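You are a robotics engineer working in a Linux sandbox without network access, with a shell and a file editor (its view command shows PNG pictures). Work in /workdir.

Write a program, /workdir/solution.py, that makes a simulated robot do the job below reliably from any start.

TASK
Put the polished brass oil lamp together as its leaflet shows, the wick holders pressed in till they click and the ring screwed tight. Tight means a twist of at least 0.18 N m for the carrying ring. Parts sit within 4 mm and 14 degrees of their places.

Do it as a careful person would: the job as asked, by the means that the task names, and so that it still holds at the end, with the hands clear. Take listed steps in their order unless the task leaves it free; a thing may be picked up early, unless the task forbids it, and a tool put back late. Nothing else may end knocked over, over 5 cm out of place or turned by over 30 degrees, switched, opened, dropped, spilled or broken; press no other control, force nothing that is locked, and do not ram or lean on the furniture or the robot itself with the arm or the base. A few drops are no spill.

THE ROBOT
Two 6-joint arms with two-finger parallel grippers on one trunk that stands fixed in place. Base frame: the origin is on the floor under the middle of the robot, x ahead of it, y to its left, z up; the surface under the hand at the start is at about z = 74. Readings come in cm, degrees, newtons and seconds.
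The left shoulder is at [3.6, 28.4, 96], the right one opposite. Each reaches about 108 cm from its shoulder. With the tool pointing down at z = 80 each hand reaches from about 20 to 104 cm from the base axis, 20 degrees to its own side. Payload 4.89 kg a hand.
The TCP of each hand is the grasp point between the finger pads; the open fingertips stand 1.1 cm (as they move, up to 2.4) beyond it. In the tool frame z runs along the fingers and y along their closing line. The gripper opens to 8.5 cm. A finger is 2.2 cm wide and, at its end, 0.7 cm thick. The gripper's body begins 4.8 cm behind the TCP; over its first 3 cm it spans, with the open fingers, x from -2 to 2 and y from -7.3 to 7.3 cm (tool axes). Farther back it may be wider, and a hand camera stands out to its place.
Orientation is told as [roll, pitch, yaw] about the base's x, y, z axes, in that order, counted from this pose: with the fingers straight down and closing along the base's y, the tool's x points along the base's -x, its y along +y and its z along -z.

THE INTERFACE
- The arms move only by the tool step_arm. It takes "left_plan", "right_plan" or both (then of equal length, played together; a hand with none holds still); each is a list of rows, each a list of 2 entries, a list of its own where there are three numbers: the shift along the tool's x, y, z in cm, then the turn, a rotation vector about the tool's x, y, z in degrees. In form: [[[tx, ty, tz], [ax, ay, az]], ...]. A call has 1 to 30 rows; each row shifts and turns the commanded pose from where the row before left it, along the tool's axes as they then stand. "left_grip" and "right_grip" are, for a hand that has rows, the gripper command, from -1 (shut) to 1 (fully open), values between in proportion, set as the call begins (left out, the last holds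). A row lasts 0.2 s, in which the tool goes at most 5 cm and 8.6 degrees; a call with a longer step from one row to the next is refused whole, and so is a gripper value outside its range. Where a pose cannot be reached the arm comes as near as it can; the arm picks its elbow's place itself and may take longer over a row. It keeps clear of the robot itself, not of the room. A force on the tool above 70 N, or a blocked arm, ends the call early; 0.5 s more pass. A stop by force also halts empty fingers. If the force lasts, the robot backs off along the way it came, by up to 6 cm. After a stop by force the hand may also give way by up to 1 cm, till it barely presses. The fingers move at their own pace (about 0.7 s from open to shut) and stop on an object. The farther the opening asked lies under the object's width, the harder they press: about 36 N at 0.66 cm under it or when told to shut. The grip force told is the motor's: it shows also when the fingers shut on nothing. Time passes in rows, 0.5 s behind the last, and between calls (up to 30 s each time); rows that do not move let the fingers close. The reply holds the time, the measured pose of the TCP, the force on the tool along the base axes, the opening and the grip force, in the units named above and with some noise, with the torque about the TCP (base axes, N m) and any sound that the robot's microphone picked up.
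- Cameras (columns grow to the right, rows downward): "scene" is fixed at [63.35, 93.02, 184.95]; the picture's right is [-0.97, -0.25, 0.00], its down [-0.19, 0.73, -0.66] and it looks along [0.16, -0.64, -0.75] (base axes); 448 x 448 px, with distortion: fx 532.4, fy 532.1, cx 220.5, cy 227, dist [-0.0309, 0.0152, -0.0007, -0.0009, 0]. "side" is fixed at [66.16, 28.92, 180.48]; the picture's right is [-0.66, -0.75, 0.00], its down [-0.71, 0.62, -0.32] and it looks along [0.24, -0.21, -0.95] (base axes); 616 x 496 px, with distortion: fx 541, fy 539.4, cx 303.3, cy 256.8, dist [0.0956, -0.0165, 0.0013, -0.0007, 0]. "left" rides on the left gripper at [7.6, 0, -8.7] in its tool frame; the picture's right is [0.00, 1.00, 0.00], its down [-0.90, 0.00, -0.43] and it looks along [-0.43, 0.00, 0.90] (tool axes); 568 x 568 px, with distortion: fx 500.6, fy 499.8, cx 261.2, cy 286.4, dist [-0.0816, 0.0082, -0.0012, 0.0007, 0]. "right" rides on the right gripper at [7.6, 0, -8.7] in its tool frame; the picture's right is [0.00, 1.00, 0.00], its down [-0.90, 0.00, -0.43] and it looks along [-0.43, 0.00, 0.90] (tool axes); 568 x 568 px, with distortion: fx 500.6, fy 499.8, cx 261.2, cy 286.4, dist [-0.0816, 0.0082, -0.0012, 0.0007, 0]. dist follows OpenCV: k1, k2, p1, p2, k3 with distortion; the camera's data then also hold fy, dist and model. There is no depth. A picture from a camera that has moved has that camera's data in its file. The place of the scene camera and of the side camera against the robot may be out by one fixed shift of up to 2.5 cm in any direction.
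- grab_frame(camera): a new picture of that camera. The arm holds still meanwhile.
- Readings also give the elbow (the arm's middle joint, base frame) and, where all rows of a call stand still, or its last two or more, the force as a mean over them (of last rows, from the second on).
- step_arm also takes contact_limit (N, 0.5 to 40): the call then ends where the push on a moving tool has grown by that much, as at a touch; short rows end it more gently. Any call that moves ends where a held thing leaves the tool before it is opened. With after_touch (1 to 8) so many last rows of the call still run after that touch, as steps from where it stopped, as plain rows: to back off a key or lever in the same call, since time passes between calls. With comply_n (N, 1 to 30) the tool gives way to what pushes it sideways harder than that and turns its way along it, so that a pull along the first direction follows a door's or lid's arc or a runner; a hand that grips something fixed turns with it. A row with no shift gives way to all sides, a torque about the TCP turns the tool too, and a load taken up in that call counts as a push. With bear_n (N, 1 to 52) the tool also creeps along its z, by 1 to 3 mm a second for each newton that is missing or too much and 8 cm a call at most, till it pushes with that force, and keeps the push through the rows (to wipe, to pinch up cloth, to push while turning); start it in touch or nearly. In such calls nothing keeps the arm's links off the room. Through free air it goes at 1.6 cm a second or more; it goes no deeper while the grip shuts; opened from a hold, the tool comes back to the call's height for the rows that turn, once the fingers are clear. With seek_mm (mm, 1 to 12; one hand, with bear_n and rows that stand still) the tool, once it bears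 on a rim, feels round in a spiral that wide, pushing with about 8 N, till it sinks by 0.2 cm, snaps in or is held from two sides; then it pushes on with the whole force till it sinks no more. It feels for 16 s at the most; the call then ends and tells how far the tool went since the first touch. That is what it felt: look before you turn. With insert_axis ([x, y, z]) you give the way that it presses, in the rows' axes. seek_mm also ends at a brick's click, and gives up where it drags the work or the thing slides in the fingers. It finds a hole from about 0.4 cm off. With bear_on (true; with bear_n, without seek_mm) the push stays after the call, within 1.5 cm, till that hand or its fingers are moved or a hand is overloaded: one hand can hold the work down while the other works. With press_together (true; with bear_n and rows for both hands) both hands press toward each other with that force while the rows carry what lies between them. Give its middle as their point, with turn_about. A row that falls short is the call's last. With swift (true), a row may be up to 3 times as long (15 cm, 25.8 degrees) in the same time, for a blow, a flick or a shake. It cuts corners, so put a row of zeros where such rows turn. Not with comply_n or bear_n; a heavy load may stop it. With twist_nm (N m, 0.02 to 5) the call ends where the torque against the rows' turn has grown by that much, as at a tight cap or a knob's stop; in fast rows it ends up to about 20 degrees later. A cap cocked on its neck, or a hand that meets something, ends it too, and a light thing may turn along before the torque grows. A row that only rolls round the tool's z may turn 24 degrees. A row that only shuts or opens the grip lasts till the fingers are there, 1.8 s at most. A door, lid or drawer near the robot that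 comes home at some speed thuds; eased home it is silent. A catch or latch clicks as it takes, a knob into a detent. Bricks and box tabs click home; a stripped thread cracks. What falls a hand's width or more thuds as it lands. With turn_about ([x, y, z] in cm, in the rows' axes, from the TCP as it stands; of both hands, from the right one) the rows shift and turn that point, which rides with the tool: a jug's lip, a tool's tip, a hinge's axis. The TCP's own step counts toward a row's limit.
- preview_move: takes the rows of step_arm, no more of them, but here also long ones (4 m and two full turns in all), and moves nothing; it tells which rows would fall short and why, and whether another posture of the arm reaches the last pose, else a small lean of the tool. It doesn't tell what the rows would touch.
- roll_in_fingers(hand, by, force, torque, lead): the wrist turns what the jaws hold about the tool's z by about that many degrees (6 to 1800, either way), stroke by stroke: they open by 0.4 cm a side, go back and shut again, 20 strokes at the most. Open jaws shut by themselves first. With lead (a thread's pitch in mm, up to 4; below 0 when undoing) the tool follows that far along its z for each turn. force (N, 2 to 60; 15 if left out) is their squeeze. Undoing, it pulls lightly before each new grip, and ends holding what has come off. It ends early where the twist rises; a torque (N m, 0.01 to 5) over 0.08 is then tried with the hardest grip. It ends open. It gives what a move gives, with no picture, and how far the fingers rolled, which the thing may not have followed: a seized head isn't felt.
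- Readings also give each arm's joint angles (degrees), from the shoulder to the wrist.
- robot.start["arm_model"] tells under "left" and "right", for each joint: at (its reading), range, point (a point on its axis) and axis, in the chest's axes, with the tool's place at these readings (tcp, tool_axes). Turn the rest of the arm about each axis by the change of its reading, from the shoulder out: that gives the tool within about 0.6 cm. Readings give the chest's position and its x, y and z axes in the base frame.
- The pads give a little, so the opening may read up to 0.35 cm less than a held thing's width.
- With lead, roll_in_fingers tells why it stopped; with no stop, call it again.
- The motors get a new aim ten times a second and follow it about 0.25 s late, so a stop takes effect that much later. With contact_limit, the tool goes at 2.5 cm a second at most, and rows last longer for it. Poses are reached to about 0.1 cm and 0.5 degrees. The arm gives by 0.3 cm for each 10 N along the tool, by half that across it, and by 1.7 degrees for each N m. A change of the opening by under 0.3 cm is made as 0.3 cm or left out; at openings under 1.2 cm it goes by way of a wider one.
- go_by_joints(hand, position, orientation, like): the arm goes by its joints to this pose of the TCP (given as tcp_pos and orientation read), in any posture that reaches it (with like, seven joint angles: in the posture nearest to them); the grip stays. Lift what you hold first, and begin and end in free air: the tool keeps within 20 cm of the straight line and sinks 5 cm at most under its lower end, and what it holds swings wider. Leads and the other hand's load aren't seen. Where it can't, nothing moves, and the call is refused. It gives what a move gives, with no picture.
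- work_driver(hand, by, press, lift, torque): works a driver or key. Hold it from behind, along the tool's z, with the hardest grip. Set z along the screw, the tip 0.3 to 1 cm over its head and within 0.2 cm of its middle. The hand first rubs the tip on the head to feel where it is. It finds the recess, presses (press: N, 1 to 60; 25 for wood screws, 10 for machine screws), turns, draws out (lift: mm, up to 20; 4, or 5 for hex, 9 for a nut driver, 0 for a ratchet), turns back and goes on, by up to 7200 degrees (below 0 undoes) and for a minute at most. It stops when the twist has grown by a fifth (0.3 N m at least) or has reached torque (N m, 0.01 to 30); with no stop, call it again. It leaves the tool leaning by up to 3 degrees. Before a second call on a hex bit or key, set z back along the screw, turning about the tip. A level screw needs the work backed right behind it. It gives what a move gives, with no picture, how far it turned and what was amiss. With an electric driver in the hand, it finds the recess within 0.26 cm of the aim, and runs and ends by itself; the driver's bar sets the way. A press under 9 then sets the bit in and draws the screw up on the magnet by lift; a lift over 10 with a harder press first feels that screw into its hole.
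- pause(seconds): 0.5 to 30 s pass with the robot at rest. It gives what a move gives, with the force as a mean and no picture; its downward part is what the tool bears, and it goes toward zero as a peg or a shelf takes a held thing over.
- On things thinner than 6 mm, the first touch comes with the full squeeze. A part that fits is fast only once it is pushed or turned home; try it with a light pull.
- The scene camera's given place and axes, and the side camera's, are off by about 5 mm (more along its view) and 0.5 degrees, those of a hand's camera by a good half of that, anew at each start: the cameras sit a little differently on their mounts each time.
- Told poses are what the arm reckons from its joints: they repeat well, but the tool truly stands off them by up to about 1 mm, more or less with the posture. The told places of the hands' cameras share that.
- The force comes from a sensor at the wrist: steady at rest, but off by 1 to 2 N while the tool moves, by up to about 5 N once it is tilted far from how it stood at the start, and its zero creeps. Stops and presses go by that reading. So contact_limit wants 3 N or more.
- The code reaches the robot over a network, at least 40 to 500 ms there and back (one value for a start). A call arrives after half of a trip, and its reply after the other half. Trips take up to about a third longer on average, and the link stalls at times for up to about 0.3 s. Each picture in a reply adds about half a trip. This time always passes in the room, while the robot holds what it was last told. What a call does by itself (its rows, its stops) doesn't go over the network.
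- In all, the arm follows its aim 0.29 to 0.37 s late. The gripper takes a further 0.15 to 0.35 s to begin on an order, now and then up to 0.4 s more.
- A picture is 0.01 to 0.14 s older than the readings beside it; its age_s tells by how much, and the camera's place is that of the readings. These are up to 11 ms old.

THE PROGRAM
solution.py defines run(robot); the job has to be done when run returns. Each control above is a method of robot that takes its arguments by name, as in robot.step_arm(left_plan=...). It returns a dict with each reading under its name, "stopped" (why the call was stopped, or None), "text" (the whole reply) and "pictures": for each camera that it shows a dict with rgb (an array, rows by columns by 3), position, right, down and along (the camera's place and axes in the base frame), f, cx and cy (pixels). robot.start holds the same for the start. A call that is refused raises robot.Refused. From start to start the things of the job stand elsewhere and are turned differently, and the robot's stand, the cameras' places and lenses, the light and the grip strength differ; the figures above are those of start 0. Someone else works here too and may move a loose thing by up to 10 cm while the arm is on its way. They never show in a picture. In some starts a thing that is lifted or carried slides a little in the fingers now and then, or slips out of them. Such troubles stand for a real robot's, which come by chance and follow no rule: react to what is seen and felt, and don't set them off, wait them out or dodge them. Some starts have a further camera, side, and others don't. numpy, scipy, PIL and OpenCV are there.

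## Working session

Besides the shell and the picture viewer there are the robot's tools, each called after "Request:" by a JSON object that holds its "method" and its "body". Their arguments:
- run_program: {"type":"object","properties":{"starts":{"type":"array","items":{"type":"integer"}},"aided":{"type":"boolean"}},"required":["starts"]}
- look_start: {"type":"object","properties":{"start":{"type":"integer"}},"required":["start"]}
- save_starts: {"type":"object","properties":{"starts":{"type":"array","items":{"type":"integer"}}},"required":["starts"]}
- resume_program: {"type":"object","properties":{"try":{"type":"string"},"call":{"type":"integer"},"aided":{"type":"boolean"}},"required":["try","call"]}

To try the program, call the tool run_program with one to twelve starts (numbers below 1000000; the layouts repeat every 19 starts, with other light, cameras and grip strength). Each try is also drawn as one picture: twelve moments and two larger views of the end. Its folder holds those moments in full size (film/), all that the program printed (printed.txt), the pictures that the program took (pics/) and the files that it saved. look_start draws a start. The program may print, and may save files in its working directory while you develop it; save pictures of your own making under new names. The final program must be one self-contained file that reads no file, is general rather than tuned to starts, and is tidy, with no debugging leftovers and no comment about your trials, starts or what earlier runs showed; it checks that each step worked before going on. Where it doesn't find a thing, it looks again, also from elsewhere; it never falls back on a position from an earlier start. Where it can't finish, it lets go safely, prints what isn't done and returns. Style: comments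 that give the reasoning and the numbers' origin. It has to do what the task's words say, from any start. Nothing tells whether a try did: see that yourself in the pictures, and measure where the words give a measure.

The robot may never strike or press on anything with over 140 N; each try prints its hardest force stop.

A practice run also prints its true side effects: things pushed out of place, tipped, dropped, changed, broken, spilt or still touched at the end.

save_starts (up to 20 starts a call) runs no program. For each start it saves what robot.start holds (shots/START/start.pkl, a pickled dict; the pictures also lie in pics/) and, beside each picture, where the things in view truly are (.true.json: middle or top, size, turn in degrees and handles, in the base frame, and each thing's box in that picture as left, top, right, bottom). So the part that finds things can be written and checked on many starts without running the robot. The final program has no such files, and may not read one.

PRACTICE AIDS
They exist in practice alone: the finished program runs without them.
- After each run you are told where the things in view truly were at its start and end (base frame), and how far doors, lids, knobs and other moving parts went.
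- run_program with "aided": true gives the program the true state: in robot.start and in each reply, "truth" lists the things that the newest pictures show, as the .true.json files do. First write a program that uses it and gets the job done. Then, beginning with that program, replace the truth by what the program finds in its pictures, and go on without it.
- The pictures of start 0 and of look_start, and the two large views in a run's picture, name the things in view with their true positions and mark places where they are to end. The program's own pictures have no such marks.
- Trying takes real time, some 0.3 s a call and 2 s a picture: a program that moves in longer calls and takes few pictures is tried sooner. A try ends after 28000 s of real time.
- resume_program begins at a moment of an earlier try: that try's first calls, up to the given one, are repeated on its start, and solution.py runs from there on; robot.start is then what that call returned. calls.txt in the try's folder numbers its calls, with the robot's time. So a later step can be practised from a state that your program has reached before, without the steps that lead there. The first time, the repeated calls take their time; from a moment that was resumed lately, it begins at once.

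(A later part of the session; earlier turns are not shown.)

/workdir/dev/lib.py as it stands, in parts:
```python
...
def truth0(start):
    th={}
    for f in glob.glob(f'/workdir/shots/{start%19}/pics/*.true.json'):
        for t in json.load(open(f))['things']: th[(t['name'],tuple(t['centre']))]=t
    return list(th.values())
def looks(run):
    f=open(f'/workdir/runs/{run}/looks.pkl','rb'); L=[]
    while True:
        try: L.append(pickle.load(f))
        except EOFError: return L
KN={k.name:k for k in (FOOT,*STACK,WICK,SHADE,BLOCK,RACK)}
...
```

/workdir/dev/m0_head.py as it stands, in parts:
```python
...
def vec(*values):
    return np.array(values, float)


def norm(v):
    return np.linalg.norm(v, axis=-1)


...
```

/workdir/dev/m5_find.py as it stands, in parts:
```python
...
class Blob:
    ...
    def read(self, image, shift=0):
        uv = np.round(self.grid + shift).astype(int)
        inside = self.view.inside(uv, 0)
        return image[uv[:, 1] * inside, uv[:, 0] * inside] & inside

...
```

```bash
cd /workdir/dev; python3 - <<'E'
from lib import *
P=[]
for s in range(19):
    for t in truth0(s):
        if t['name'] in KN and t['name']!='lamp foot':
            c=vec(*t['centre']); P.append((round(min(norm(c[:2]-(3.6,28.4*k)) for k in (1,-1)),1),s,t['name'],t['centre'][:2],t['yaw']))
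P.sort(reverse=True)
for p in P[:16]: print(p)
a=np.array([p[3] for p in P]); print(a.min(0),a.max(0))
# mover events
for run in sorted(glob.glob('/workdir/runs/01[156]_*')):
    run=run.split('/')[-1]; L=looks(run); t0=truth0(int(run.split('start')[1]))
    txt=open(f'/workdir/runs/{run}/log.txt').read()
    import re
    for m in re.finditer(r"(\d+) picture \w+ .*?OFF ([a-z ]+) \[([^\]]*)\] tilt \S+ true (\[[^\]]*\]) t(\d+) y(\S+).*\n#   seen",txt):
        d=vec(*map(float,m.group(3).split()))
        if 1<norm(d)<11: print(run,m.group(1),m.group(2),d,m.group(4),m.group(6))
E
```

```text
(np.float64(107.0), 14, 'shade bracket', [110.1, 38.8], -168.0)
(np.float64(105.5), 14, 'wick holder', [108.9, -35.3], -146.0)
(np.float64(101.1), 13, 'shade bracket', [101.2, 54.9], -52.0)
(np.float64(100.5), 11, 'wick holder', [100.1, 0.2], -60.0)
(np.float64(98.1), 6, 'font lid', [101.7, 26.9], -119.0)
(np.float64(97.2), 10, 'wick holder', [98.9, 9.2], 17.0)
(np.float64(96.0), 11, 'shade bracket', [98.0, 45.6], -166.0)
(np.float64(95.6), 7, 'baluster', [96.9, 49.1], -29.0)
(np.float64(94.4), 15, 'wick holder', [95.1, -5.2], 18.0)
(np.float64(94.0), 2, 'wick holder', [95.9, 10.4], 146.0)
(np.float64(93.6), 5, 'wick holder', [97.0, -22.3], -156.0)
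(np.float64(93.4), 4, 'wick holder', [92.9, -1.1], -120.0)
(np.float64(92.6), 18, 'oil font', [95.2, -14.8], 67.0)
(np.float64(92.4), 14, 'wick holder', [96.0, -28.1], -140.0)
(np.float64(92.4), 9, 'drip pan', [95.8, 34.8], -135.0)
(np.float64(92.2), 16, 'baluster', [95.5, 35.8], -87.0)
[ 59. -41.] [110.1  63.1]
011_start1 100 oil font [ 0.82 -5.78  0.04] [64.5, 5.4, 75.8] 90.0']
011_start1 310 carrying ring [ 0.16  0.07 -1.42] [80.9, 4.9, 94.9] -144.0',
011_start1 356 carrying ring [ 0.16  0.13 -1.44] [80.9, 4.9, 94.9] -144.0',
011_start1 394 carrying ring [ 0.11  0.2  -1.43] [80.9, 4.9, 94.9] -144.0',
011_start1 437 carrying ring [-0.04  0.02 -1.49] [81.0, 4.9, 94.9] -144.0',
011_start2 319 carrying ring [-0.09 -0.05 -2.37] [81.1, 15.0, 94.9] 39.0']
011_start2 364 carrying ring [-0.04 -0.06 -2.34] [81.1, 15.0, 94.9] 39.0',
011_start2 398 carrying ring [-0.09 -0.21 -2.63] [81.0, 15.0, 94.9] 39.0',
011_start3 330 carrying ring [-0.06  0.15 -1.52] [81.1, 10.0, 94.9] 40.0',
011_start3 378 carrying ring [-0.09  0.22 -1.55] [81.1, 10.0, 94.9] 40.0',
011_start3 433 carrying ring [-0.09  0.2  -1.55] [81.1, 10.0, 94.9] 40.0',
011_start3 489 carrying ring [-0.08  0.24 -1.46] [81.1, 10.0, 94.9] 40.0',
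011_start3 509 carrying ring [-0.08  0.24 -1.46] [81.1, 10.0, 94.9] 40.0']
011_start3 524 carrying ring [-0.08  0.24 -1.46] [81.1, 10.0, 94.9] 40.0']
011_start3 538 carrying ring [-0.08  0.24 -1.46] [81.1, 10.0, 94.9] 40.0']
011_start3 553 carrying ring [-0.08  0.24 -1.46] [81.1, 10.0, 94.9] 40.0']
011_start3 570 carrying ring [-0.08  0.24 -1.46] [81.1, 10.0, 94.9] 40.0']
011_start3 584 carrying ring [-0.08  0.24 -1.46] [81.1, 10.0, 94.9] 40.0']
011_start3 602 carrying ring [-0.08  0.24 -1.46] [81.1, 10.0, 94.9] 40.0']
011_start3 618 carrying ring [-0.08  0.24 -1.46] [81.1, 10.0, 94.9] 40.0']
011_start4 308 carrying ring [-0.12  0.02 -1.52] [81.0, 14.9, 94.9] -142.0']
011_start4 350 carrying ring [-0.04  0.08 -1.42] [81.0, 14.9, 94.9] -142.0',
015_start103 40 wick holder [-2.9  -5.08 -0.05] [95.6, 13.0, 74.8] -73.0
015_start105 40 wick holder [ 0.27 -8.07 -0.09] [98.6, 17.3, 74.8] -58.0
015_start106 103 shade bracket [-3.19 -4.28  0.04] [101.3, 50.0, 74.7] -167.0
016_start108 80 shade bracket [-5.16 -0.26 -0.  ] [106.3, 55.3, 74.7] -53.0
016_start114 394 wick holder [-0.2   9.1  -0.09] [68.2, 18.9, 74.8] -78.0
```

```bash
cd /workdir/runs; for s in 100 101 109; do echo == $s; grep "^#   \(turn\|twist\|find_lamp\)" 016_start$s/log.txt | cut -c5-130 | tail -19; done; grep -h "find_lamp\|anyhow\|detected" 016_*/log.txt | cut -c1-200
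```

```text
== 100
turn None -0.01 [1.  0.7 2.8] [-0.07, 0.14, 0.03] -100.0 0.65
turn stopped in row 23 (left hand): the torque grew by the amount -0.02 [0.7 0.5 1. ] [-0.07, 0.06, -0.08] -82.1 0.65
twist 0.08 -84.7 0.65 
twist 0.1 -87.6 0.65 
twist 0.1 -90.6 0.65 
twist 0.14 -93.5 0.65 
twist 0.17 -96.6 0.65 
twist 0.18 -99.6 0.65 
twist 0.17 -102.5 0.65 
twist 0.21 -105.6 0.65 
twist 0.2 -108.5 0.65 
twist 0.26 -111.4 0.65 
twist 0.28 -114.4 0.68 
twist 0.34 -117.3 0.68 
find_lamp 0.4564102564102564 0.25925925925925924 (0.9067357512953368, 0.8203883495145631) [ 0.05 -0.1   0.  ] [-0.   -0.   -0.
find_lamp 0.7626016260162601 0.43023255813953487 (0.10519217801753203, 0.035794183445190156) [3.34 0.5  0.  ] [0.   0.   0.29]
find_lamp 0.7894333843797856 0.4945652173913043 (0.17816527672479152, 0.0) [ 0.53 -0.06  0.  ] [ -0.    -0.   -21.43]
find_lamp 0.8146453089244852 0.4740740740740741 (0.8181818181818182, 0.48148148148148145) [-0. -0.  0.] [-0.   -0.   -0.03]
find_lamp 0.7838577291381669 0.5177304964539007 (0.4675324675324675, 0.021505376344086023) [-0. -0.  0.] [ 0.    0.   19.26]
== 101
turn None -0.23 [-2.4 -1.4  2.6] [-0.03, 0.23, 0.04] -99.8 0.69
turn None -0.1 [-5.  -0.9  2.5] [-0.04, 0.23, 0.04] -100.0 0.69
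turn None -0.19 [-2.8 -0.6  2.2] [-0.08, 0.22, 0.05] -100.1 0.69
turn None -0.12 [-3.4 -1.1  2.1] [0.04, -0.02, 0.05] -99.9 0.69
turn None -0.16 [-0.8 -0.3  3.1] [-0.15, 0.09, 0.05] -100.1 0.69
turn None -0.04 [-2.1 -1.   2.9] [-0.06, 0.17, 0.05] -100.1 0.63
turn None -0.02 [-1.2 -1.2  2.4] [-0.02, 0.24, 0.06] -99.8 0.63
turn None 0.02 [-2.6 -0.4  2.9] [-0.11, 0.14, 0.05] -100.0 0.63
turn None -0.05 [-3.   0.   1.9] [-0.16, -0.03, 0.05] -100.3 0.63
turn None -0.06 [-3.2 -0.5  2.1] [0.01, -0.02, 0.05] -100.1 0.63
turn None -0.04 [-0.6  0.   2.5] [-0.08, -0.05, 0.1] -99.9 0.63
turn stopped in row 3 (left hand): the torque grew by the amount  -0.04 [-0.8  0.7  0.8] [-0.08, -0.12, -0.13] 63.5 0.63
twist 0.18 61.3 0.63 
twist 0.21 58.5 0.63 
twist 0.22 55.6 0.63 
twist 0.25 52.3 0.63 
twist 0.24 49.6 0.63 
twist 0.29 46.6 0.69 
twist 0.32 43.6 0.69 
== 109
turn None -0.02 [-2.  -2.7  2.8] [0.06, -0.13, 0.04] -100.0 0.68
turn None -0.07 [-3.5 -2.6  1.8] [0.09, -0.16, 0.06] -100.2 0.68
turn None -0.09 [-2.4 -2.5  2.4] [0.03, -0.07, 0.04] -100.1 0.68
turn None 0.0 [-4.5 -0.3  1. ] [0.1, -0.08, 0.06] -100.0 0.65
turn None -0.05 [ 0.3 -1.7  2.6] [0.1, -0.11, 0.06] -99.7 0.68
turn None 0.02 [ 0.2 -0.5  1.5] [0.03, -0.01, 0.04] -100.1 0.65
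turn None -0.1 [ 1.2 -1.4  4.4] [0.09, -0.05, 0.05] -99.6 0.65
turn stopped in row 24 (left hand): the torque grew by the amount -0.08 [ 0.1 -0.9  2.3] [0.05, -0.07, -0.07] -82.8 0.65
twist 0.14 -85.1 0.65 
twist 0.14 -88.1 0.65 
twist 0.16 -91.1 0.65 
twist 0.15 -94.0 0.65 
twist 0.17 -97.2 0.65 
twist 0.21 -100.0 0.65 
twist 0.21 -103.2 0.65 
twist 0.23 -106.1 0.65 
twist 0.29 -108.8 0.68 
twist 0.31 -111.7 0.68 
find_lamp 0.3246445497630332 0.34782608695652173 (0.024930747922437674, 0.0) [ 4.63 15.87  0.  ] [ 0.   -0.   19.74]
#   detected carrying ring [68.2  23.97 74.91] [1.]
#   detected carrying ring [68.23 23.91 74.91] [0.94 0.96]
#   find_lamp 0.4564102564102564 0.25925925925925924 (0.9067357512953368, 0.8203883495145631) [ 0.05 -0.1   0.  ] [-0.   -0.   -0.39]
#   find_lamp 0.7626016260162601 0.43023255813953487 (0.10519217801753203, 0.035794183445190156) [3.34 0.5  0.  ] [0.   0.   0.29]
#   find_lamp 0.7894333843797856 0.4945652173913043 (0.17816527672479152, 0.0) [ 0.53 -0.06  0.  ] [ -0.    -0.   -21.43]
#   find_lamp 0.8146453089244852 0.4740740740740741 (0.8181818181818182, 0.48148148148148145) [-0. -0.  0.] [-0.   -0.   -0.03]
#   find_lamp 0.7838577291381669 0.5177304964539007 (0.4675324675324675, 0.021505376344086023) [-0. -0.  0.] [ 0.    0.   19.26]
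#   detected wick holder [ 75.97 -10.06  74.83] [1.]
#   detected wick holder [ 75.99 -10.1   74.83] [1.   0.93]
#   detected wick holder [99.6   5.51 74.77] [0.97]
#   detected wick holder [99.58  5.5  74.77] [0.97 0.97]
#   detected wick holder [96.23  8.55 74.77] [0.97]
#   detected wick holder [96.19  8.54 74.77] [0.92 0.98]
#   find_lamp 0.2658662092624357 0.19339622641509435 (0.8811188811188811, 0.8169934640522876) [ 0.05 -0.24  0.  ] [ 0.    0.   -0.22]
#   find_lamp 0.3175775480059084 0.13736263736263737 (0.8343283582089552, 0.5) [-0.05  0.12  0.  ] [ 0.  -0.   0.3]
#   find_lamp 0.7062750333778371 0.475 (0.022181146025878003, 0.0) [ 9.54 13.47  0.  ] [ -0.     0.   -33.68]
#   find_lamp 0.5466666666666666 0.5466666666666666 (0.03424657534246575, 0.03424657534246575) [ 6.39 -1.81  0.  ] [0. 0. 0.]
#   detected font lid [73.89 40.13 76.11] [0.9]
#   detected font lid [73.94 40.14 76.11] [1.   0.88]
#   detected font lid [73.96 40.19 76.11] [0.92]
#   detected font lid [73.98 40.19 76.11] [0.97 0.9 ]
#   find_lamp 0.7557603686635944 0.45535714285714285 (0.02631578947368421, 0.0) [ 3.75 14.9   0.  ] [-0.   -0.   -9.46]
#   find_lamp 0.1320754716981132 0.0 (0.007707129094412331, 0.0) [ 2.79 11.03  0.  ] [  0.     0.   106.43]
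#   find_lamp 0.2062780269058296 0.10204081632653061 (0.8398692810457516, 0.6949152542372882) [ 0.44 -0.41  0.  ] [-0.   -0.    3.09]
#   detected shade bracket [109.54  55.65  74.7 ] [0.96]
#   detected shade bracket [109.53  55.66  74.7 ] [0.96 0.99]
#   find_lamp 0.3246445497630332 0.34782608695652173 (0.024930747922437674, 0.0) [ 4.63 15.87  0.  ] [ 0.   -0.   19.74]
#   find_lamp 0.4228187919463087 0.2275449101796407 (0.9117147707979627, 0.8262910798122066) [ 0.06 -0.13  0.  ] [-0.    0.   -0.42]
#   detected wick holder [67.99 18.94 74.71] [1.]
#   detected wick holder [68.18 19.02 74.71] [0.61 0.98]
#   anyhow wick holder [68.17 19.01 74.72] 87.9609000035674
```

```bash
cd /workdir/runs; n=$(grep -n "find_lamp 0.132" 016_start107/log.txt | cut -d: -f1); sed -n "$((n-52)),$((n+12))p" 016_start107/log.txt | cut -c1-250
```

```text
298 657.5 R 24 {'grip': -0.13} [86.98, -13.0, 81.75] h50 l-12 F [0.1, -1.6, 0.6] [0.25, 0.04, -0.02] 3.68  
299 picture right
#   seen wick holder [0.05 0.06 0.  ] 0.96 79
300 660.1 R 4 {'contact_limit': 6} [86.98, -12.85, 77.65] h50 l-12 F [-0.2, -1.4, 0.6] [0.22, -0.03, -0.01] 3.68  
301 661.8 R 5 {'contact_limit': 5} [87.03, -12.93, 76.8] h50 l-12 F [1.5, -0.9, 1.4] [0.16, 0.21, -0.05] 3.68  
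#   down None [ 0.03 -0.04 -0.  ]
302 663.4 R 1 {'grip': -1.0} [87.04, -12.94, 76.81] h50 l-12 F [1.41, -0.84, 1.18] [0.1, 0.21, -0.05] 1.48  
303 664.3 R 1  [87.04, -12.94, 76.81] h50 l-12 F [1.56, -0.75, 1.32] [0.12, 0.2, -0.04] 1.48  
304 666.0 R 5  [87.02, -12.92, 81.84] h50 l-12 F [0.4, -1.0, 0.0] [0.16, 0.08, -0.07] 1.48  
305 picture right HELD wick holder [0.1  0.11 0.02] tilt +0
#   held 1.48 [0.01 0.02 0.01] [ 0.73  0.06 -0.  ] (0.81, 100)
306 671.8 L 23  [47.98, 51.98, 106.17] h0 l-0 F [0.6, 0.7, 0.2] [-0.08, 0.08, 0.01] 2.4  
307 676.7 R 20  [83.44, -0.58, 92.19] h43 l79 F [-2.1, 1.6, -4.9] [0.31, -0.42, -0.35] 1.48  
308 678.0 R 3  [83.53, -0.67, 91.1] h44 l78 F [-3.1, 0.6, -4.6] [0.3, -0.41, -0.37] 1.48  
309 682.6 L 19 {'grip': 1.0} [68.05, 5.28, 96.53] h-15 l49 F [-2.4, -0.1, -0.3] [0.02, -0.16, 0.07] 8.52  
310 picture left HELD wick holder [-0.02  0.03  0.11] tilt -1
311 picture right
#   lined [-0.04  0.05 -0.04] [ 0.4  -0.39  0.89] [array([-0.1, -0.1, -0.4, -0.1,  0.2,  0. ]), array([-1. ,  0. , -0.9,  0.4,  0.1,  0.1])] [array([  0.81, 104.  ]), array([  0.65, 228.  ]), array([ 1., 18.]), array([  0.57, 225.  ])]
312 685.6 R 5  [83.42, -0.51, 91.07] h44 l79 F [-2.5, 2.2, -4.6] [0.26, -0.37, -0.48] 1.48  
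313 688.3 R 18 {'contact_limit': 5} [83.41, -0.54, 90.42] h44 l79 F [-2.5, 0.9, -5.2] [0.33, -0.41, -0.36] 1.48 stopped in row 10 (right hand): TOUCH 
#   lowered [-0.03  0.    0.71] [ 0.  -1.3 -0.6]
314 706.4 R 2 {'bear_n': 7, 'seek_mm': 4, 'insert_axis': [0.9812926639922452, 0.0030240036177182072, 0.1924982155686712]} [84.05, -0.75, 89.79] h42 l81 F [-2.92, 0.91, 0.86] [0.62, -0.49, -0.2] 1.48  ['the right tool went since the first touch: [0.62
#   felt [ 0.61 -0.21  0.08] None
315 708.6 R 1 {'grip': -0.13} [84.05, -0.76, 89.79] h42 l81 F [-2.27, 1.84, -5.03] [0.33, -0.45, -0.42] 3.68  
316 709.5 R 1  [84.27, -1.29, 90.97] h41 l80 F [-2.6, 1.5, -4.8] [0.32, -0.44, -0.42] 3.68  
317 714.2 L 19  [47.97, 52.0, 106.04] h0 l0 F [0.6, 0.7, 0.1] [-0.09, 0.1, 0.0] 8.52  
318 715.8 R 1 {'grip': -0.44} [84.02, 0.03, 91.51] h41 l78 F [-2.7, 1.2, -4.6] [0.29, -0.45, -0.4] 2.36  
319 716.9 R 2  [83.84, 0.07, 90.93] h41 l78 F [-2.7, 1.3, -4.5] [0.28, -0.43, -0.42] 2.36  
320 718.5 R 1 {'grip': -1.0} [84.1, -0.24, 90.99] h40 l78 F [1.01, -2.36, -4.33] [0.19, -0.58, -0.52] 0.6  
321 719.4 R 1  [84.1, -0.24, 90.99] h40 l78 F [3.42, -4.55, -4.18] [0.22, -0.63, -0.51] 0.6  
#   press [ 0.19 -0.27  0.37] [ 6.12 -5.85  0.32] 0.6 
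322 721.0 R 4  [84.16, -0.29, 90.92] h41 l78 F [2.15, -4.24, 0.26] [0.25, -0.57, -0.46] 0.6  
#   press [ 0.25 -0.32  0.3 ] [ 4.85 -5.54  4.76] 0.6 
323 722.5 R 4  [84.19, -0.33, 90.88] h41 l79 F [1.07, -2.83, 3.81] [0.29, -0.55, -0.4] 0.6  
#   press [ 0.28 -0.36  0.26] [ 3.77 -4.13  8.31] 0.6 
324 724.1 R 4  [84.22, -0.37, 90.85] h41 l79 F [0.12, -1.69, 7.53] [0.35, -0.58, -0.38] 0.6  
#   press [ 0.31 -0.4   0.23] [ 2.82 -2.99 12.03] 0.6 
325 725.6 R 4  [84.22, -0.38, 90.84] h41 l79 F [-0.19, -1.05, 10.92] [0.42, -0.65, -0.38] 0.6  
#   press [ 0.31 -0.41  0.22] [ 2.51 -2.35 15.42] 0.6 
326 727.2 R 4  [84.19, -0.38, 90.8] h41 l80 F [-0.23, -0.64, 15.96] [0.49, -0.73, -0.37] 0.6  
#   press [ 0.28 -0.41  0.18] [ 2.47 -1.94 20.46] 0.6 
327 728.7 R 4  [84.28, -0.42, 90.7] h41 l80 F [0.56, 0.02, 18.88] [0.61, -0.81, -0.35] 0.6  ['heard: snap']
#   press [ 0.37 -0.45  0.08] [ 3.26 -1.28 23.38] 0.6 heard: snap
328 730.2 R 4  [84.3, -0.41, 90.71] h41 l79 F [-3.71, -1.06, 9.49] [0.5, -0.67, -0.33] 0.6  
#   eased [ 0.39 -0.44  0.09] [-1.01 -2.36 13.99]
329 731.8 R 4  [84.3, -0.41, 90.72] h41 l79 F [-1.75, 0.31, 4.09] [0.44, -0.62, -0.31] 0.6  
#   eased [ 0.39 -0.44  0.1 ] [ 0.95 -0.99  8.59]
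330 733.3 R 4  [84.3, -0.41, 90.73] h41 l79 F [-2.05, 0.22, 0.74] [0.4, -0.59, -0.31] 0.6  
#   eased [ 0.39 -0.44  0.11] [ 0.65 -1.08  5.24]
331 735.3 R 1 {'grip': -0.44} [84.3, -0.41, 90.73] h41 l79 F [-2.31, 0.62, -4.83] [0.36, -0.48, -0.32] 2.4  
332 736.4 R 2  [84.28, -0.43, 92.92] h41 l78 F [-2.9, 1.6, -4.7] [0.28, -0.45, -0.49] 2.4  
333 picture right OFF baluster [-0.64  0.43  0.03] tilt +0 true [81.5, 4.5, 78.9] t0 y-88.0 OFF drip pan [-0.54  0.43  0.04] tilt +0 true [81.4, 4.5, 82.1] t0 y-140.0 OFF shade bracket [-0.54  0.43  0.04] tilt +0 true [81.4, 4.5, 83.7] t0 y-88.0 OFF 
#   find_lamp 0.1320754716981132 0.0 (0.007707129094412331, 0.0) [ 2.79 11.03  0.  ] [  0.     0.   106.43]
#   seated wick holder [ 0. -0.  0.] 0.14 83
334 743.6 R 28 {'grip': 1.0} [67.09, 13.28, 104.65] h-35 l34 F [-1.1, -1.7, -0.7] [0.16, -0.16, 0.15] 8.52  
335 picture right
#   find_lamp 0.2062780269058296 0.10204081632653061 (0.8398692810457516, 0.6949152542372882) [ 0.44 -0.41  0.  ] [-0.   -0.    3.09]
#   seated wick holder [ 0. -0.  0.] 1.0 3
336 749.2 R 16 {'grip': 1.0} [74.62, -18.11, 104.67] h60 l34 F [-1.5, 1.3, -2.0] [-0.04, -0.22, -0.15] 8.52  
337 picture right
#   seated wick holder [ 0.01 -0.    0.01] 0.92 25
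#   == state wick holder at call 337
#   CARRY wick holder right grip 0 h110 l-12 > h17 l78 2.4 [ 77.01 -36.51  74.79] [77.53  0.34 87.04]
338 754.4 R 10 {'grip': -0.13} [76.6, -35.4, 81.93] h110 l-12 F [0.3, -1.8, 0.8] [0.26, 0.07, -0.03] 3.72  
339 picture right
```

```bash
cd /workdir/runs; show(){ n=$(grep -n "$2" $1/log.txt | head -1 | cut -d: -f1); echo "=== $1"; sed -n "$((n-$3)),$((n+$4))p" $1/log.txt | sed 's/F \[[^]]*\] \[[^]]*\]//' | cut -c1-220; }; show 016_start101 "no free way" 4 7;  show 016_start101 "missed it" 9 3; show 016_start109 "has no room" 5 3; show 016_start114 "no free way" 6 4
```

```text
=== 016_start101
#   seated font lid [-0.02 -0.02 -0.02] 0.98 91
#   == state font lid at call 159
#   CARRY carrying ring right grip 0 h49 l44 > h-0 l44 4.0 [82.86 -6.67 75.  ] [65.4  20.   75.64]
160 363.4 L 22  [47.79, 51.83, 105.96] h0 l0  5.04  
# carrying ring: no free way for the right hand
#   CARRY carrying ring left grip 0 h49 l44 > h-0 l44 4.0 [82.86 -6.67 75.  ] [65.4  20.   75.64]
161 388.5 R 16  [47.96, -51.97, 105.98] h-0 l0  8.52  
# carrying ring: no free way for the left hand
#   CARRY carrying ring right grip 0 h49 l36 > h-0 l36 4.2 [82.86 -6.67 75.  ] [65.4  20.   75.64]
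162 416.4 R 23 {'grip': 0.46} [82.77, -6.59, 81.51] h49 l35  6.24  
163 picture right
#   seen carrying ring [-0.14 -0.01  0.  ] 0.88 234
=== 016_start101
363 picture left
#   seen wick holder [0.07 0.03 0.  ] 0.99 85
364 880.3 L 4 {'contact_limit': 6} [68.08, -5.78, 77.58] h-52 l-8  3.69  
365 881.9 L 4 {'contact_limit': 5} [68.15, -5.74, 76.83] h-52 l-8  3.69  
#   down None [0.04 0.05 0.03]
366 883.5 L 1 {'grip': -1.0} [68.15, -5.74, 76.83] h-52 l-8  0.0  
367 884.6 L 1  [68.15, -5.74, 76.84] h-52 l-8  0.0  
368 886.2 L 1 {'grip': -0.13} [68.15, -5.74, 76.83] h-52 l-8  3.69  
369 887.8 L 4  [68.13, -5.74, 81.85] h-52 l-8  3.69  
# wick holder: the fingers missed it
370 890.2 L 8 {'grip': 1.0} [57.53, -5.03, 99.19] h-0 l3  8.52  
371 picture left OFF wick holder [ 6.86 -3.72  0.03] tilt +0 true [76.0, -10.1, 74.8] t90 y-116.0
#   seated wick holder [-0.  0.  0.] 0.06 18
=== 016_start109
205 469.7 L 1  [67.86, 10.01, 77.05] h-27 l-0  3.88  
206 471.7 L 5  [67.85, 10.1, 82.05] h-27 l-0  3.88  
207 picture left HELD carrying ring [-0.03 -0.01 -0.03] tilt +0
#   held 3.88 [-0.02 -0.03 -0.04] [-0.08  0.08  0.12] (0.856655290102389, 293)
208 473.3 R 1  [48.03, -52.02, 105.99] h0 l0  8.52  
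# carrying ring: the left hand has no room
209 474.4 L 1 {'grip': -1.0} [67.84, 10.1, 82.03] h-27 l-0  3.88  
210 475.5 L 1  [67.84, 10.1, 82.03] h-27 l-0  3.88  
211 476.7 L 1  [67.92, 9.99, 78.72] h-30 l-0  3.88  
=== 016_start114
355 942.4 R 2  [88.73, -0.0, 92.87] h44 l78  2.39  
356 picture right
#   seated wick holder [-0.01  0.    0.03] 0.69 86
#   == state wick holder at call 356
#   CARRY wick holder left grip 0 h-101 l-12 > h-16 l78 2.2 [74.66  1.56 74.71] [81.91  9.06 86.92]
357 952.2 R 25  [47.98, -51.95, 106.14] h-0 l0  2.39  
# wick holder: no free way for the left hand
#   CARRY wick holder right grip 0 h-101 l-12 > h29 l78 2.3 [74.66  1.56 74.71] [81.91  9.06 86.92]
358 962.1 R 25 {'grip': -0.13} [74.19, 0.39, 81.69] h-101 l-12  3.69  
359 picture right
#   seen wick holder [-0.08 -0.01  0.  ] 1.0 78
```

```bash
cd /workdir; wc -l dev/m*.py; cat dev/mk.sh; cat dev/e5.py; ls runs | tail -20
```

```text
    86 dev/m0_head.py
    89 dev/m1_mesh.py
   109 dev/m2_parts.py
   299 dev/m3_vision.py
   169 dev/m4_robot.py
   231 dev/m5_find.py
   169 dev/m6_arms.py
   174 dev/m7_plan.py
   301 dev/m8_bench.py
   403 dev/m9_job.py
    17 dev/mont.py
  2047 total
#!/bin/bash
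# mk.sh extra.py [state.pkl] : debugging build
cd /workdir/dev; cat m[0-9]_*.py dbg.py > ../solution.py
if [ -n "$2" ]; then python3 -c "
import pickle,base64,zlib
print('STATE=pickle.loads(__import__(\"zlib\").decompress(__import__(\"base64\").b64decode(%r)))'%base64.b64encode(zlib.compress(open('$2','rb').read())))" >> ../solution.py; else echo 'STATE=None' >> ../solution.py; fi
cat $1 >> ../solution.py; python3 -m py_compile ../solution.py
_Job=Job
class Job(_Job):
    def __init__(s,robot):
        super().__init__(robot); DBG.attach(s); s.skip=[]
    def survey(s):
        if STATE and s.arms.reply['time']>1: DBG.load(s,STATE); s.skip=[t.kind for t in s.lamp[1:]]
        else: super().survey(); DBG.save('survey')
    def make_ready(s):
        if not s.skip: super().make_ready()
    def mount(s,kind):
        if kind in s.skip: s.skip.remove(kind); return
        super().mount(kind); DBG.save(kind.name)
        if len(s.lamp)==13: print('all on, t =',s.arms.reply['time'])
    def carry(s,t,plan):
        print('  CARRY',t.kind.name,plan.hand,'grip',t.kind.grips.index(plan.grip),DBG.desc(t.T@inverse(plan.held)),'>',DBG.desc(plan.place.pose(plan.angle)@inverse(plan.held)),round(plan.cost,1),t.middle,plan.place.pose()[:3,3])
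        return super().carry(t,plan)
011_start4
012_start3
013_start3
014_start3
015_start100
015_start101
015_start102
015_start103
015_start104
015_start105
015_start106
015_start107
016_start100
016_start101
016_start103
016_start105
016_start107
016_start108
016_start109
016_start114
```

```bash
cd /workdir/dev; cat m0_head.py m1_mesh.py m2_parts.py
```

```text
"""Put the brass oil lamp together as its leaflet shows.

Leaflet: 1 foot, 2 baluster, 3 drip pan, 4 shade bracket, 5 oil font, 6 font lid,
7 carrying ring (screwed on), 8 four wick holders (pressed in), 9 two shades.

The parts are found with the hand cameras by fitting the outlines of small mesh models.
Each grasp is chosen by trying hands, headings and leans against a model of the arm and
of what stands on the table. Units: cm, degrees, newtons; base frame unless said otherwise.
"""
import contextlib
import functools
import itertools

import cv2
import numpy as np
from scipy import ndimage
from scipy.spatial import cKDTree
from scipy.spatial.transform import Rotation

X, Y, Z = np.eye(3)
HANDS = ('left', 'right')


# ------------------------------------------------------------------ poses (4 x 4 matrices)

def vec(*values):
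    return np.array(values, float)


def norm(v):
    return np.linalg.norm(v, axis=-1)


def unit(v):
    return np.asarray(v, float) / np.maximum(norm(v), 1e-12)[..., None]


def wrap(angle, period=360.0):
    return (angle + period / 2) % period - period / 2


def heading_of(v):
    return np.degrees(np.arctan2(v[1], v[0]))


def angle_between(a, b):
    return np.degrees(np.arccos(np.clip(unit(a) @ unit(b), -1, 1)))


def turn(axis, degrees=1.0):
    """Rotation matrix for the rotation vector axis * degrees."""
    return cv2.Rodrigues(np.radians(np.asarray(axis, float) * degrees))[0]


def rotvec(R):
    return Rotation.from_matrix(R).as_rotvec(degrees=True)


def pose(p=(0, 0, 0), R=np.eye(3)):
    T = np.eye(4)
    T[:3, :3], T[:3, 3] = R, p
    return T


def inverse(T):
    return pose(-T[:3, :3].T @ T[:3, 3], T[:3, :3].T)


def apply(T, points):
    return np.asarray(points, float) @ T[:3, :3].T + T[:3, 3]


def shifted(T, by):
    return pose(T[:3, 3] + by, T[:3, :3])


def turned(T, R, about):
    return pose(about + R @ (T[:3, 3] - about), R @ T[:3, :3])


def blend(A, B, share):
    """The pose that lies this share of the way from A to B."""
    return pose(A[:3, 3] + share * (B[:3, 3] - A[:3, 3]),
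                A[:3, :3] @ turn(rotvec(A[:3, :3].T @ B[:3, :3]), share))


# ------------------------------------------------------------------ meshes

NOTHING, BRASS, HOLE, COTTON, OIL, BLACK, WOOD = range(7)


class Mesh:
    """Triangles with a material each, from pieces (corners, triangles, material)."""

    def __init__(self, *pieces):
        first = np.cumsum([0] + [len(p[0]) for p in pieces])
        self.corners = np.vstack([p[0] for p in pieces])
        self.faces = np.vstack([np.asarray(p[1]) + n for p, n in zip(pieces, first)])
        self.material = np.concatenate([np.full(len(p[1]), p[2]) for p in pieces])
        sides = {}
        for n, (a, b, c) in enumerate(self.faces.tolist()):
            for ends in ((a, b), (b, c), (c, a)):
                sides.setdefault((min(ends), max(ends)), []).append(n)
        self.edges = np.array(list(sides))
        self.edge_faces = np.array([(f[0], f[-1]) for f in sides.values()])
        low, high = self.corners.min(0), self.corners.max(0)
        self.middle = (low + high) / 2
        self.radius = norm(self.corners - self.middle).max()
        # Points over the surface, one to each 0.35 cm cell, and their materials.
        tri = self.corners[self.faces]
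        area = norm(np.cross(tri[:, 1] - tri[:, 0], tri[:, 2] - tri[:, 0])) / 2
        face = np.repeat(np.arange(len(tri)), np.ceil(area * 40).astype(int))
        weights = np.random.default_rng(0).dirichlet((1, 1, 1), len(face))
        points = np.vstack([tri.reshape(-1, 3), np.einsum('nk,nkd->nd', weights, tri[face])])
        kept = np.unique(np.floor(points / 0.35) @ (1, 1e3, 1e6), return_index=True)[1]
        self.skin, self.skin_material = points[kept], np.r_[np.repeat(self.material, 3), self.material[face]][kept]


def loft(rings, material, closed=False):
    """A skin over rings of equally many points (counter-clockwise, from the bottom up)."""
    rings = np.asarray(rings, float)
    m, n = rings.shape[:2]
    faces = []
    for i in range(m if closed else m - 1):
        for j in range(n):
            a, b = i * n + j, i * n + (j + 1) % n
            c, d = (i + 1) % m * n + (j + 1) % n, (i + 1) % m * n + j
            faces += [(a, b, c), (a, c, d)]
    corners = rings.reshape(-1, 3)
    if not closed:
        corners = np.vstack([corners, rings[0].mean(0), rings[-1].mean(0)])
        for j in range(n):
            faces += [(m * n, (j + 1) % n, j), (m * n + 1, (m - 1) * n + j, (m - 1) * n + (j + 1) % n)]
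    return corners, faces, material


def circle(r, z, x=0.0, y=0.0, n=24):
    a = np.arange(n) * 2 * np.pi / n
    return np.c_[x + r * np.cos(a), y + r * np.sin(a), np.full(n, z)]


def rectangle(hx, hy, z, x=0.0, y=0.0):
    return np.array([(x + i * hx, y + j * hy, z) for i, j in ((1, 1), (-1, 1), (-1, -1), (1, -1))])


def lathe(profile, x=0.0, y=0.0, material=BRASS, n=24):
    return loft([circle(r, z, x, y, n) for r, z in profile], material)


def box(hx, hy, z0, z1, x=0.0, y=0.0, material=BRASS):
    return loft([rectangle(hx, hy, z0, x, y), rectangle(hx, hy, z1, x, y)], material)


def patch(outline, material):
    """A one-sided flat spot, such as the dark mouth of a hole."""
    return np.asarray(outline), [(0, i, i + 1) for i in range(1, len(outline) - 1)], material


def placed(piece, T):
    return apply(T, piece[0]), piece[1], piece[2]


def bar(a, b, r):
    along = unit(np.subtract(b, a))
    side = unit(np.cross(along, Z if abs(along[2]) < 0.9 else X))
    return placed(lathe([(r, 0), (r, norm(np.subtract(b, a)))], n=12),
                  pose(a, np.c_[side, np.cross(along, side), along]))


def hoop(radius, r, z):
    """A torus in the x-z plane."""
    return loft([apply(pose((0, 0, z), turn(Y, a)) @ pose((radius, 0, 0)), circle(r, 0, n=10)[::-1])
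                 for a in np.arange(0, 360, 18.0)], BRASS, closed=True)


# ------------------------------------------------------------------ the parts
# Sizes were measured from close pictures. Each part's own z runs up its axis as it sits on
# the lamp, from its underside.

class Grip:
    """Where the pads meet a part: the point, the width there, the closing lines (None: any line
    across the axis) and the level (own z) that the pads must stay above. In a rough grip the
    part may turn, so it only serves to move it to a better spot on the table."""

    def __init__(self, point, width, lines=None, floor=0.1, cost=0.0, rough=False):
        self.point, self.width, self.lines, self.floor = vec(*point), width, lines, floor
        self.cost, self.rough = cost, rough


def slanted(*angles):
    """Closing lines that lie aslant on a lying part, whose own x is level."""
    return [turn(Y, sign * angle) @ X for angle in angles for sign in (1, -1)]


class Kind:
    """A sort of thing. spin is the turn about its axis that changes nothing (0: any turn);
    leans are the tilts of that axis at which it can rest on the table."""

    def __init__(self, name, pieces, spin, grips=(), leans=(0,)):
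        self.name, self.pieces, self.mesh, self.spin, self.grips = name, pieces, Mesh(*pieces), spin, grips
        self.rests = [self.resting(lean) for lean in leans]

    def resting(self, lean):
        """Its pose with its middle over the origin and its lowest point at z = 0."""
        R = turn(X, lean)
        middle = R @ self.mesh.middle
        return pose((-middle[0], -middle[1], -(self.mesh.corners @ R[2]).min()), R)


def lug(x, y):
    """The steel plate and screw by which block and rack are fixed to the table."""
    return [box(0.9, 0.9, 0, 0.2, x, y, NOTHING), box(0.35, 0.35, 0.2, 0.45, x, y, NOTHING)]


ROD_TIP = 19.0                       # top of the rod over the table
SOCKET, SOCKET_TOP = 4.0, 3.4        # the font's sockets lie at (+-4, +-4), their mouths this high
PEG = 0.8                            # length of a wick holder's peg
WICK_SHOULDER = 2.2                  # level of its shoulder, on which the wick stands
THREAD = 0.55                        # the ring's thread takes this far over its seat
SLOT, SLOT_TOP = 7.6, 1.4            # the bracket's slots lie this far out, their mouths this high
TAB = 1.35                           # length of a shade's tab, up to its collar
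BLOCK_HOLES, BLOCK_TOP = (-6, -2, 2, 6), 1.5
RACK_SLOTS, RACK_TOP = (-2.8, 2.8), 1.65

FOOT = Kind('lamp foot', [
    lathe([(6.68, 0), (6.68, 0.33), (4.5, 1.38), (1.6, 2.3), (1.47, 2.31), (1.47, 2.65)], n=56),
    loft([rectangle(0.4, 0.4, 2), rectangle(0.4, 0.4, 17.2), rectangle(0.22, 0.22, 18.0)], BRASS),
    lathe([(0.25, 17.8), (0.25, ROD_TIP - 0.1), (0.2, ROD_TIP - 0.04)], n=12)], 90)
BALUSTER = Kind('baluster', [
    lathe([(1.47, 0), (1.47, 0.43), (1.0, 0.85), (1.53, 1.5), (1.72, 2.15), (1.45, 3.06), (1.03, 4.0),
           (1.39, 4.2), (1.39, 4.6)]),
    patch(circle(0.62, 4.61), HOLE), patch(circle(0.62, -0.01)[::-1], HOLE)],
    0, [Grip((0, 0, 2.15), 3.45)], (0, 83, 97))
PAN = Kind('drip pan', [
    lathe([(5.26, 0), (6.15, 0.58), (6.15, 0.86), (5.0, 0.3)], n=56),
    lathe([(1.15, 0), (1.15, 1.8)]), patch(circle(0.62, 1.81), HOLE)],
    0, [Grip((0, 0, 1.45), 2.3, floor=0.55)])
BRACKET = Kind('shade bracket', [
    lathe([(1.2, 0), (1.2, 1.4)]), box(7.2, 0.28, 0.04, 0.96), patch(rectangle(0.45, 0.45, 1.41), HOLE),
    *[piece for x in (-SLOT, SLOT) for piece in (
        box(0.64, 0.94, 0, SLOT_TOP - 0.03, x), patch(rectangle(0.26, 0.55, SLOT_TOP - 0.02, x), HOLE))]],
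    180, [Grip((0, 0, 0.95), 2.4, [Y], floor=0.15)])
FONT = Kind('oil font', [
    lathe([(1.85, 0), (2.3, 0.8), (2.81, 1.58), (2.88, 2.4), (2.51, 3.6)], n=32),
    patch(circle(2.19, 3.61, n=32), OIL), patch(circle(0.9, 3.62), BRASS), patch(rectangle(0.44, 0.44, 3.63), HOLE),
    *[placed(piece, pose(R=turn(Z, angle))) for angle in (45, 135, 225, 315) for piece in (
        lathe([(0.58, 2.0), (0.86, 2.47), (0.86, 3.28), (0.97, SOCKET_TOP)], SOCKET * 2 ** 0.5),
        patch(circle(0.34, SOCKET_TOP + 0.01, SOCKET * 2 ** 0.5, n=16), HOLE),
        bar((2.4, 0, 1.55), (4.8, 0, 1.37), 0.48), bar((4.7, 0, 1.32), (5.55, 0, 1.7), 0.46))]],
    90, [Grip((0, 0, 2.1), 5.8, [X, Y], floor=0.5)])
LID = Kind('font lid', [
    lathe([(2.42, 0), (2.42, 0.7), (0.93, 1.78), (1.33, 2.39), (1.41, 3.03), (1.0, 3.8), (1.08, 3.91),
           (1.08, 4.2)], n=32),
    patch(circle(0.62, 4.21), HOLE), patch(circle(0.62, -0.01)[::-1], HOLE)],
    0, [Grip((0, 0, 2.85), 2.8, floor=1.5)], (0, 114))
RING = Kind('carrying ring', [
    lathe([(1.28, 0), (1.28, 0.97), (0.75, 1.07), (0.65, 1.5)]), hoop(1.7, 0.33, 3.33)],
    180, [Grip((0, 0, 3.33), 4.0, [X], floor=0.3), Grip((0, 0, 0.55), 2.55, [X], floor=-2, cost=1.5),
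          Grip((0, 0, 3.33), 4.0, slanted(20, 35), floor=-2, cost=1.5, rough=True)], (104, 0))
WICK = Kind('wick holder', [
    lathe([(0.2, 0), (0.29, 0.1), (0.29, PEG)], n=16), lathe([(0.73, PEG + 0.02), (0.73, 1.88), (0.36, 2.2)]),
    lathe([(0.25, 2.2), (0.25, 2.78), (0.11, 3.1)], material=COTTON, n=12)],
    0, [Grip((0, 0, 1.55), 1.5, floor=PEG + 0.24), Grip((0, 0, 1.3), 1.5, floor=-2, cost=0.3),
        Grip((0, 0, 1.35), 1.8, slanted(20), floor=-2, cost=1.5, rough=True),
        Grip((0, 0, 1.45), 2.4, slanted(40), floor=-2, cost=2.5, rough=True),
        Grip((0, 0, 1.55), 3.1, [Z] + slanted(75), floor=-2, cost=3.5, rough=True)], (90,))
SHIELD = ((0.84, 2.18), (2.46, 4.03), (2.49, 7.28), (1.36, 7.09))       # half of a shade's outline
SHADE = Kind('lamp shade', [
    *[loft([[(x, y, z) for x, z in outline[::-1]] for y in (-0.1, 0.1)], BRASS) for outline in (
        [*SHIELD, *[(-x, z) for x, z in SHIELD[::-1]]], [(1.36, 7.09), (0, 8.67), (-1.36, 7.09)])],
    box(0.74, 0.36, TAB, 2.29), box(0.48, 0.18, 0, TAB)],
    180, [Grip((0, 0, 7.2), 0.2, [Y], floor=5.0), Grip((0, 0, 6.2), 4.96, [X], floor=3.0, cost=1.0)], (90,))
BLOCK = Kind('wooden block', [
    box(8, 1.6, 0, BLOCK_TOP, material=WOOD), *[patch(circle(0.38, BLOCK_TOP + 0.01, x), HOLE) for x in BLOCK_HOLES],
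    *[piece for x in (-8.85, 8.85) for piece in lug(x, 0)]], 180)
RACK = Kind('shade rack', [
    box(1.8, 4.5, 0, RACK_TOP, material=WOOD), *[piece for y in (-5.35, 5.35) for piece in lug(0, y)]], 180)
IN_RACK = [pose((0, y, 0.3)) for y in RACK_SLOTS]
FULL_RACK = Kind('rack with the shades', RACK.pieces + [placed(p, T) for T in IN_RACK for p in SHADE.pieces], 180)

STACK = (BALUSTER, PAN, BRACKET, FONT, LID, RING)           # the leaflet's order, steps 2 to 7
SEAT = dict(zip(STACK, 2.6 + np.cumsum([0, 4.6, 1.8, 1.4, 3.6, 4.2])))     # collar plus the parts' heights
```

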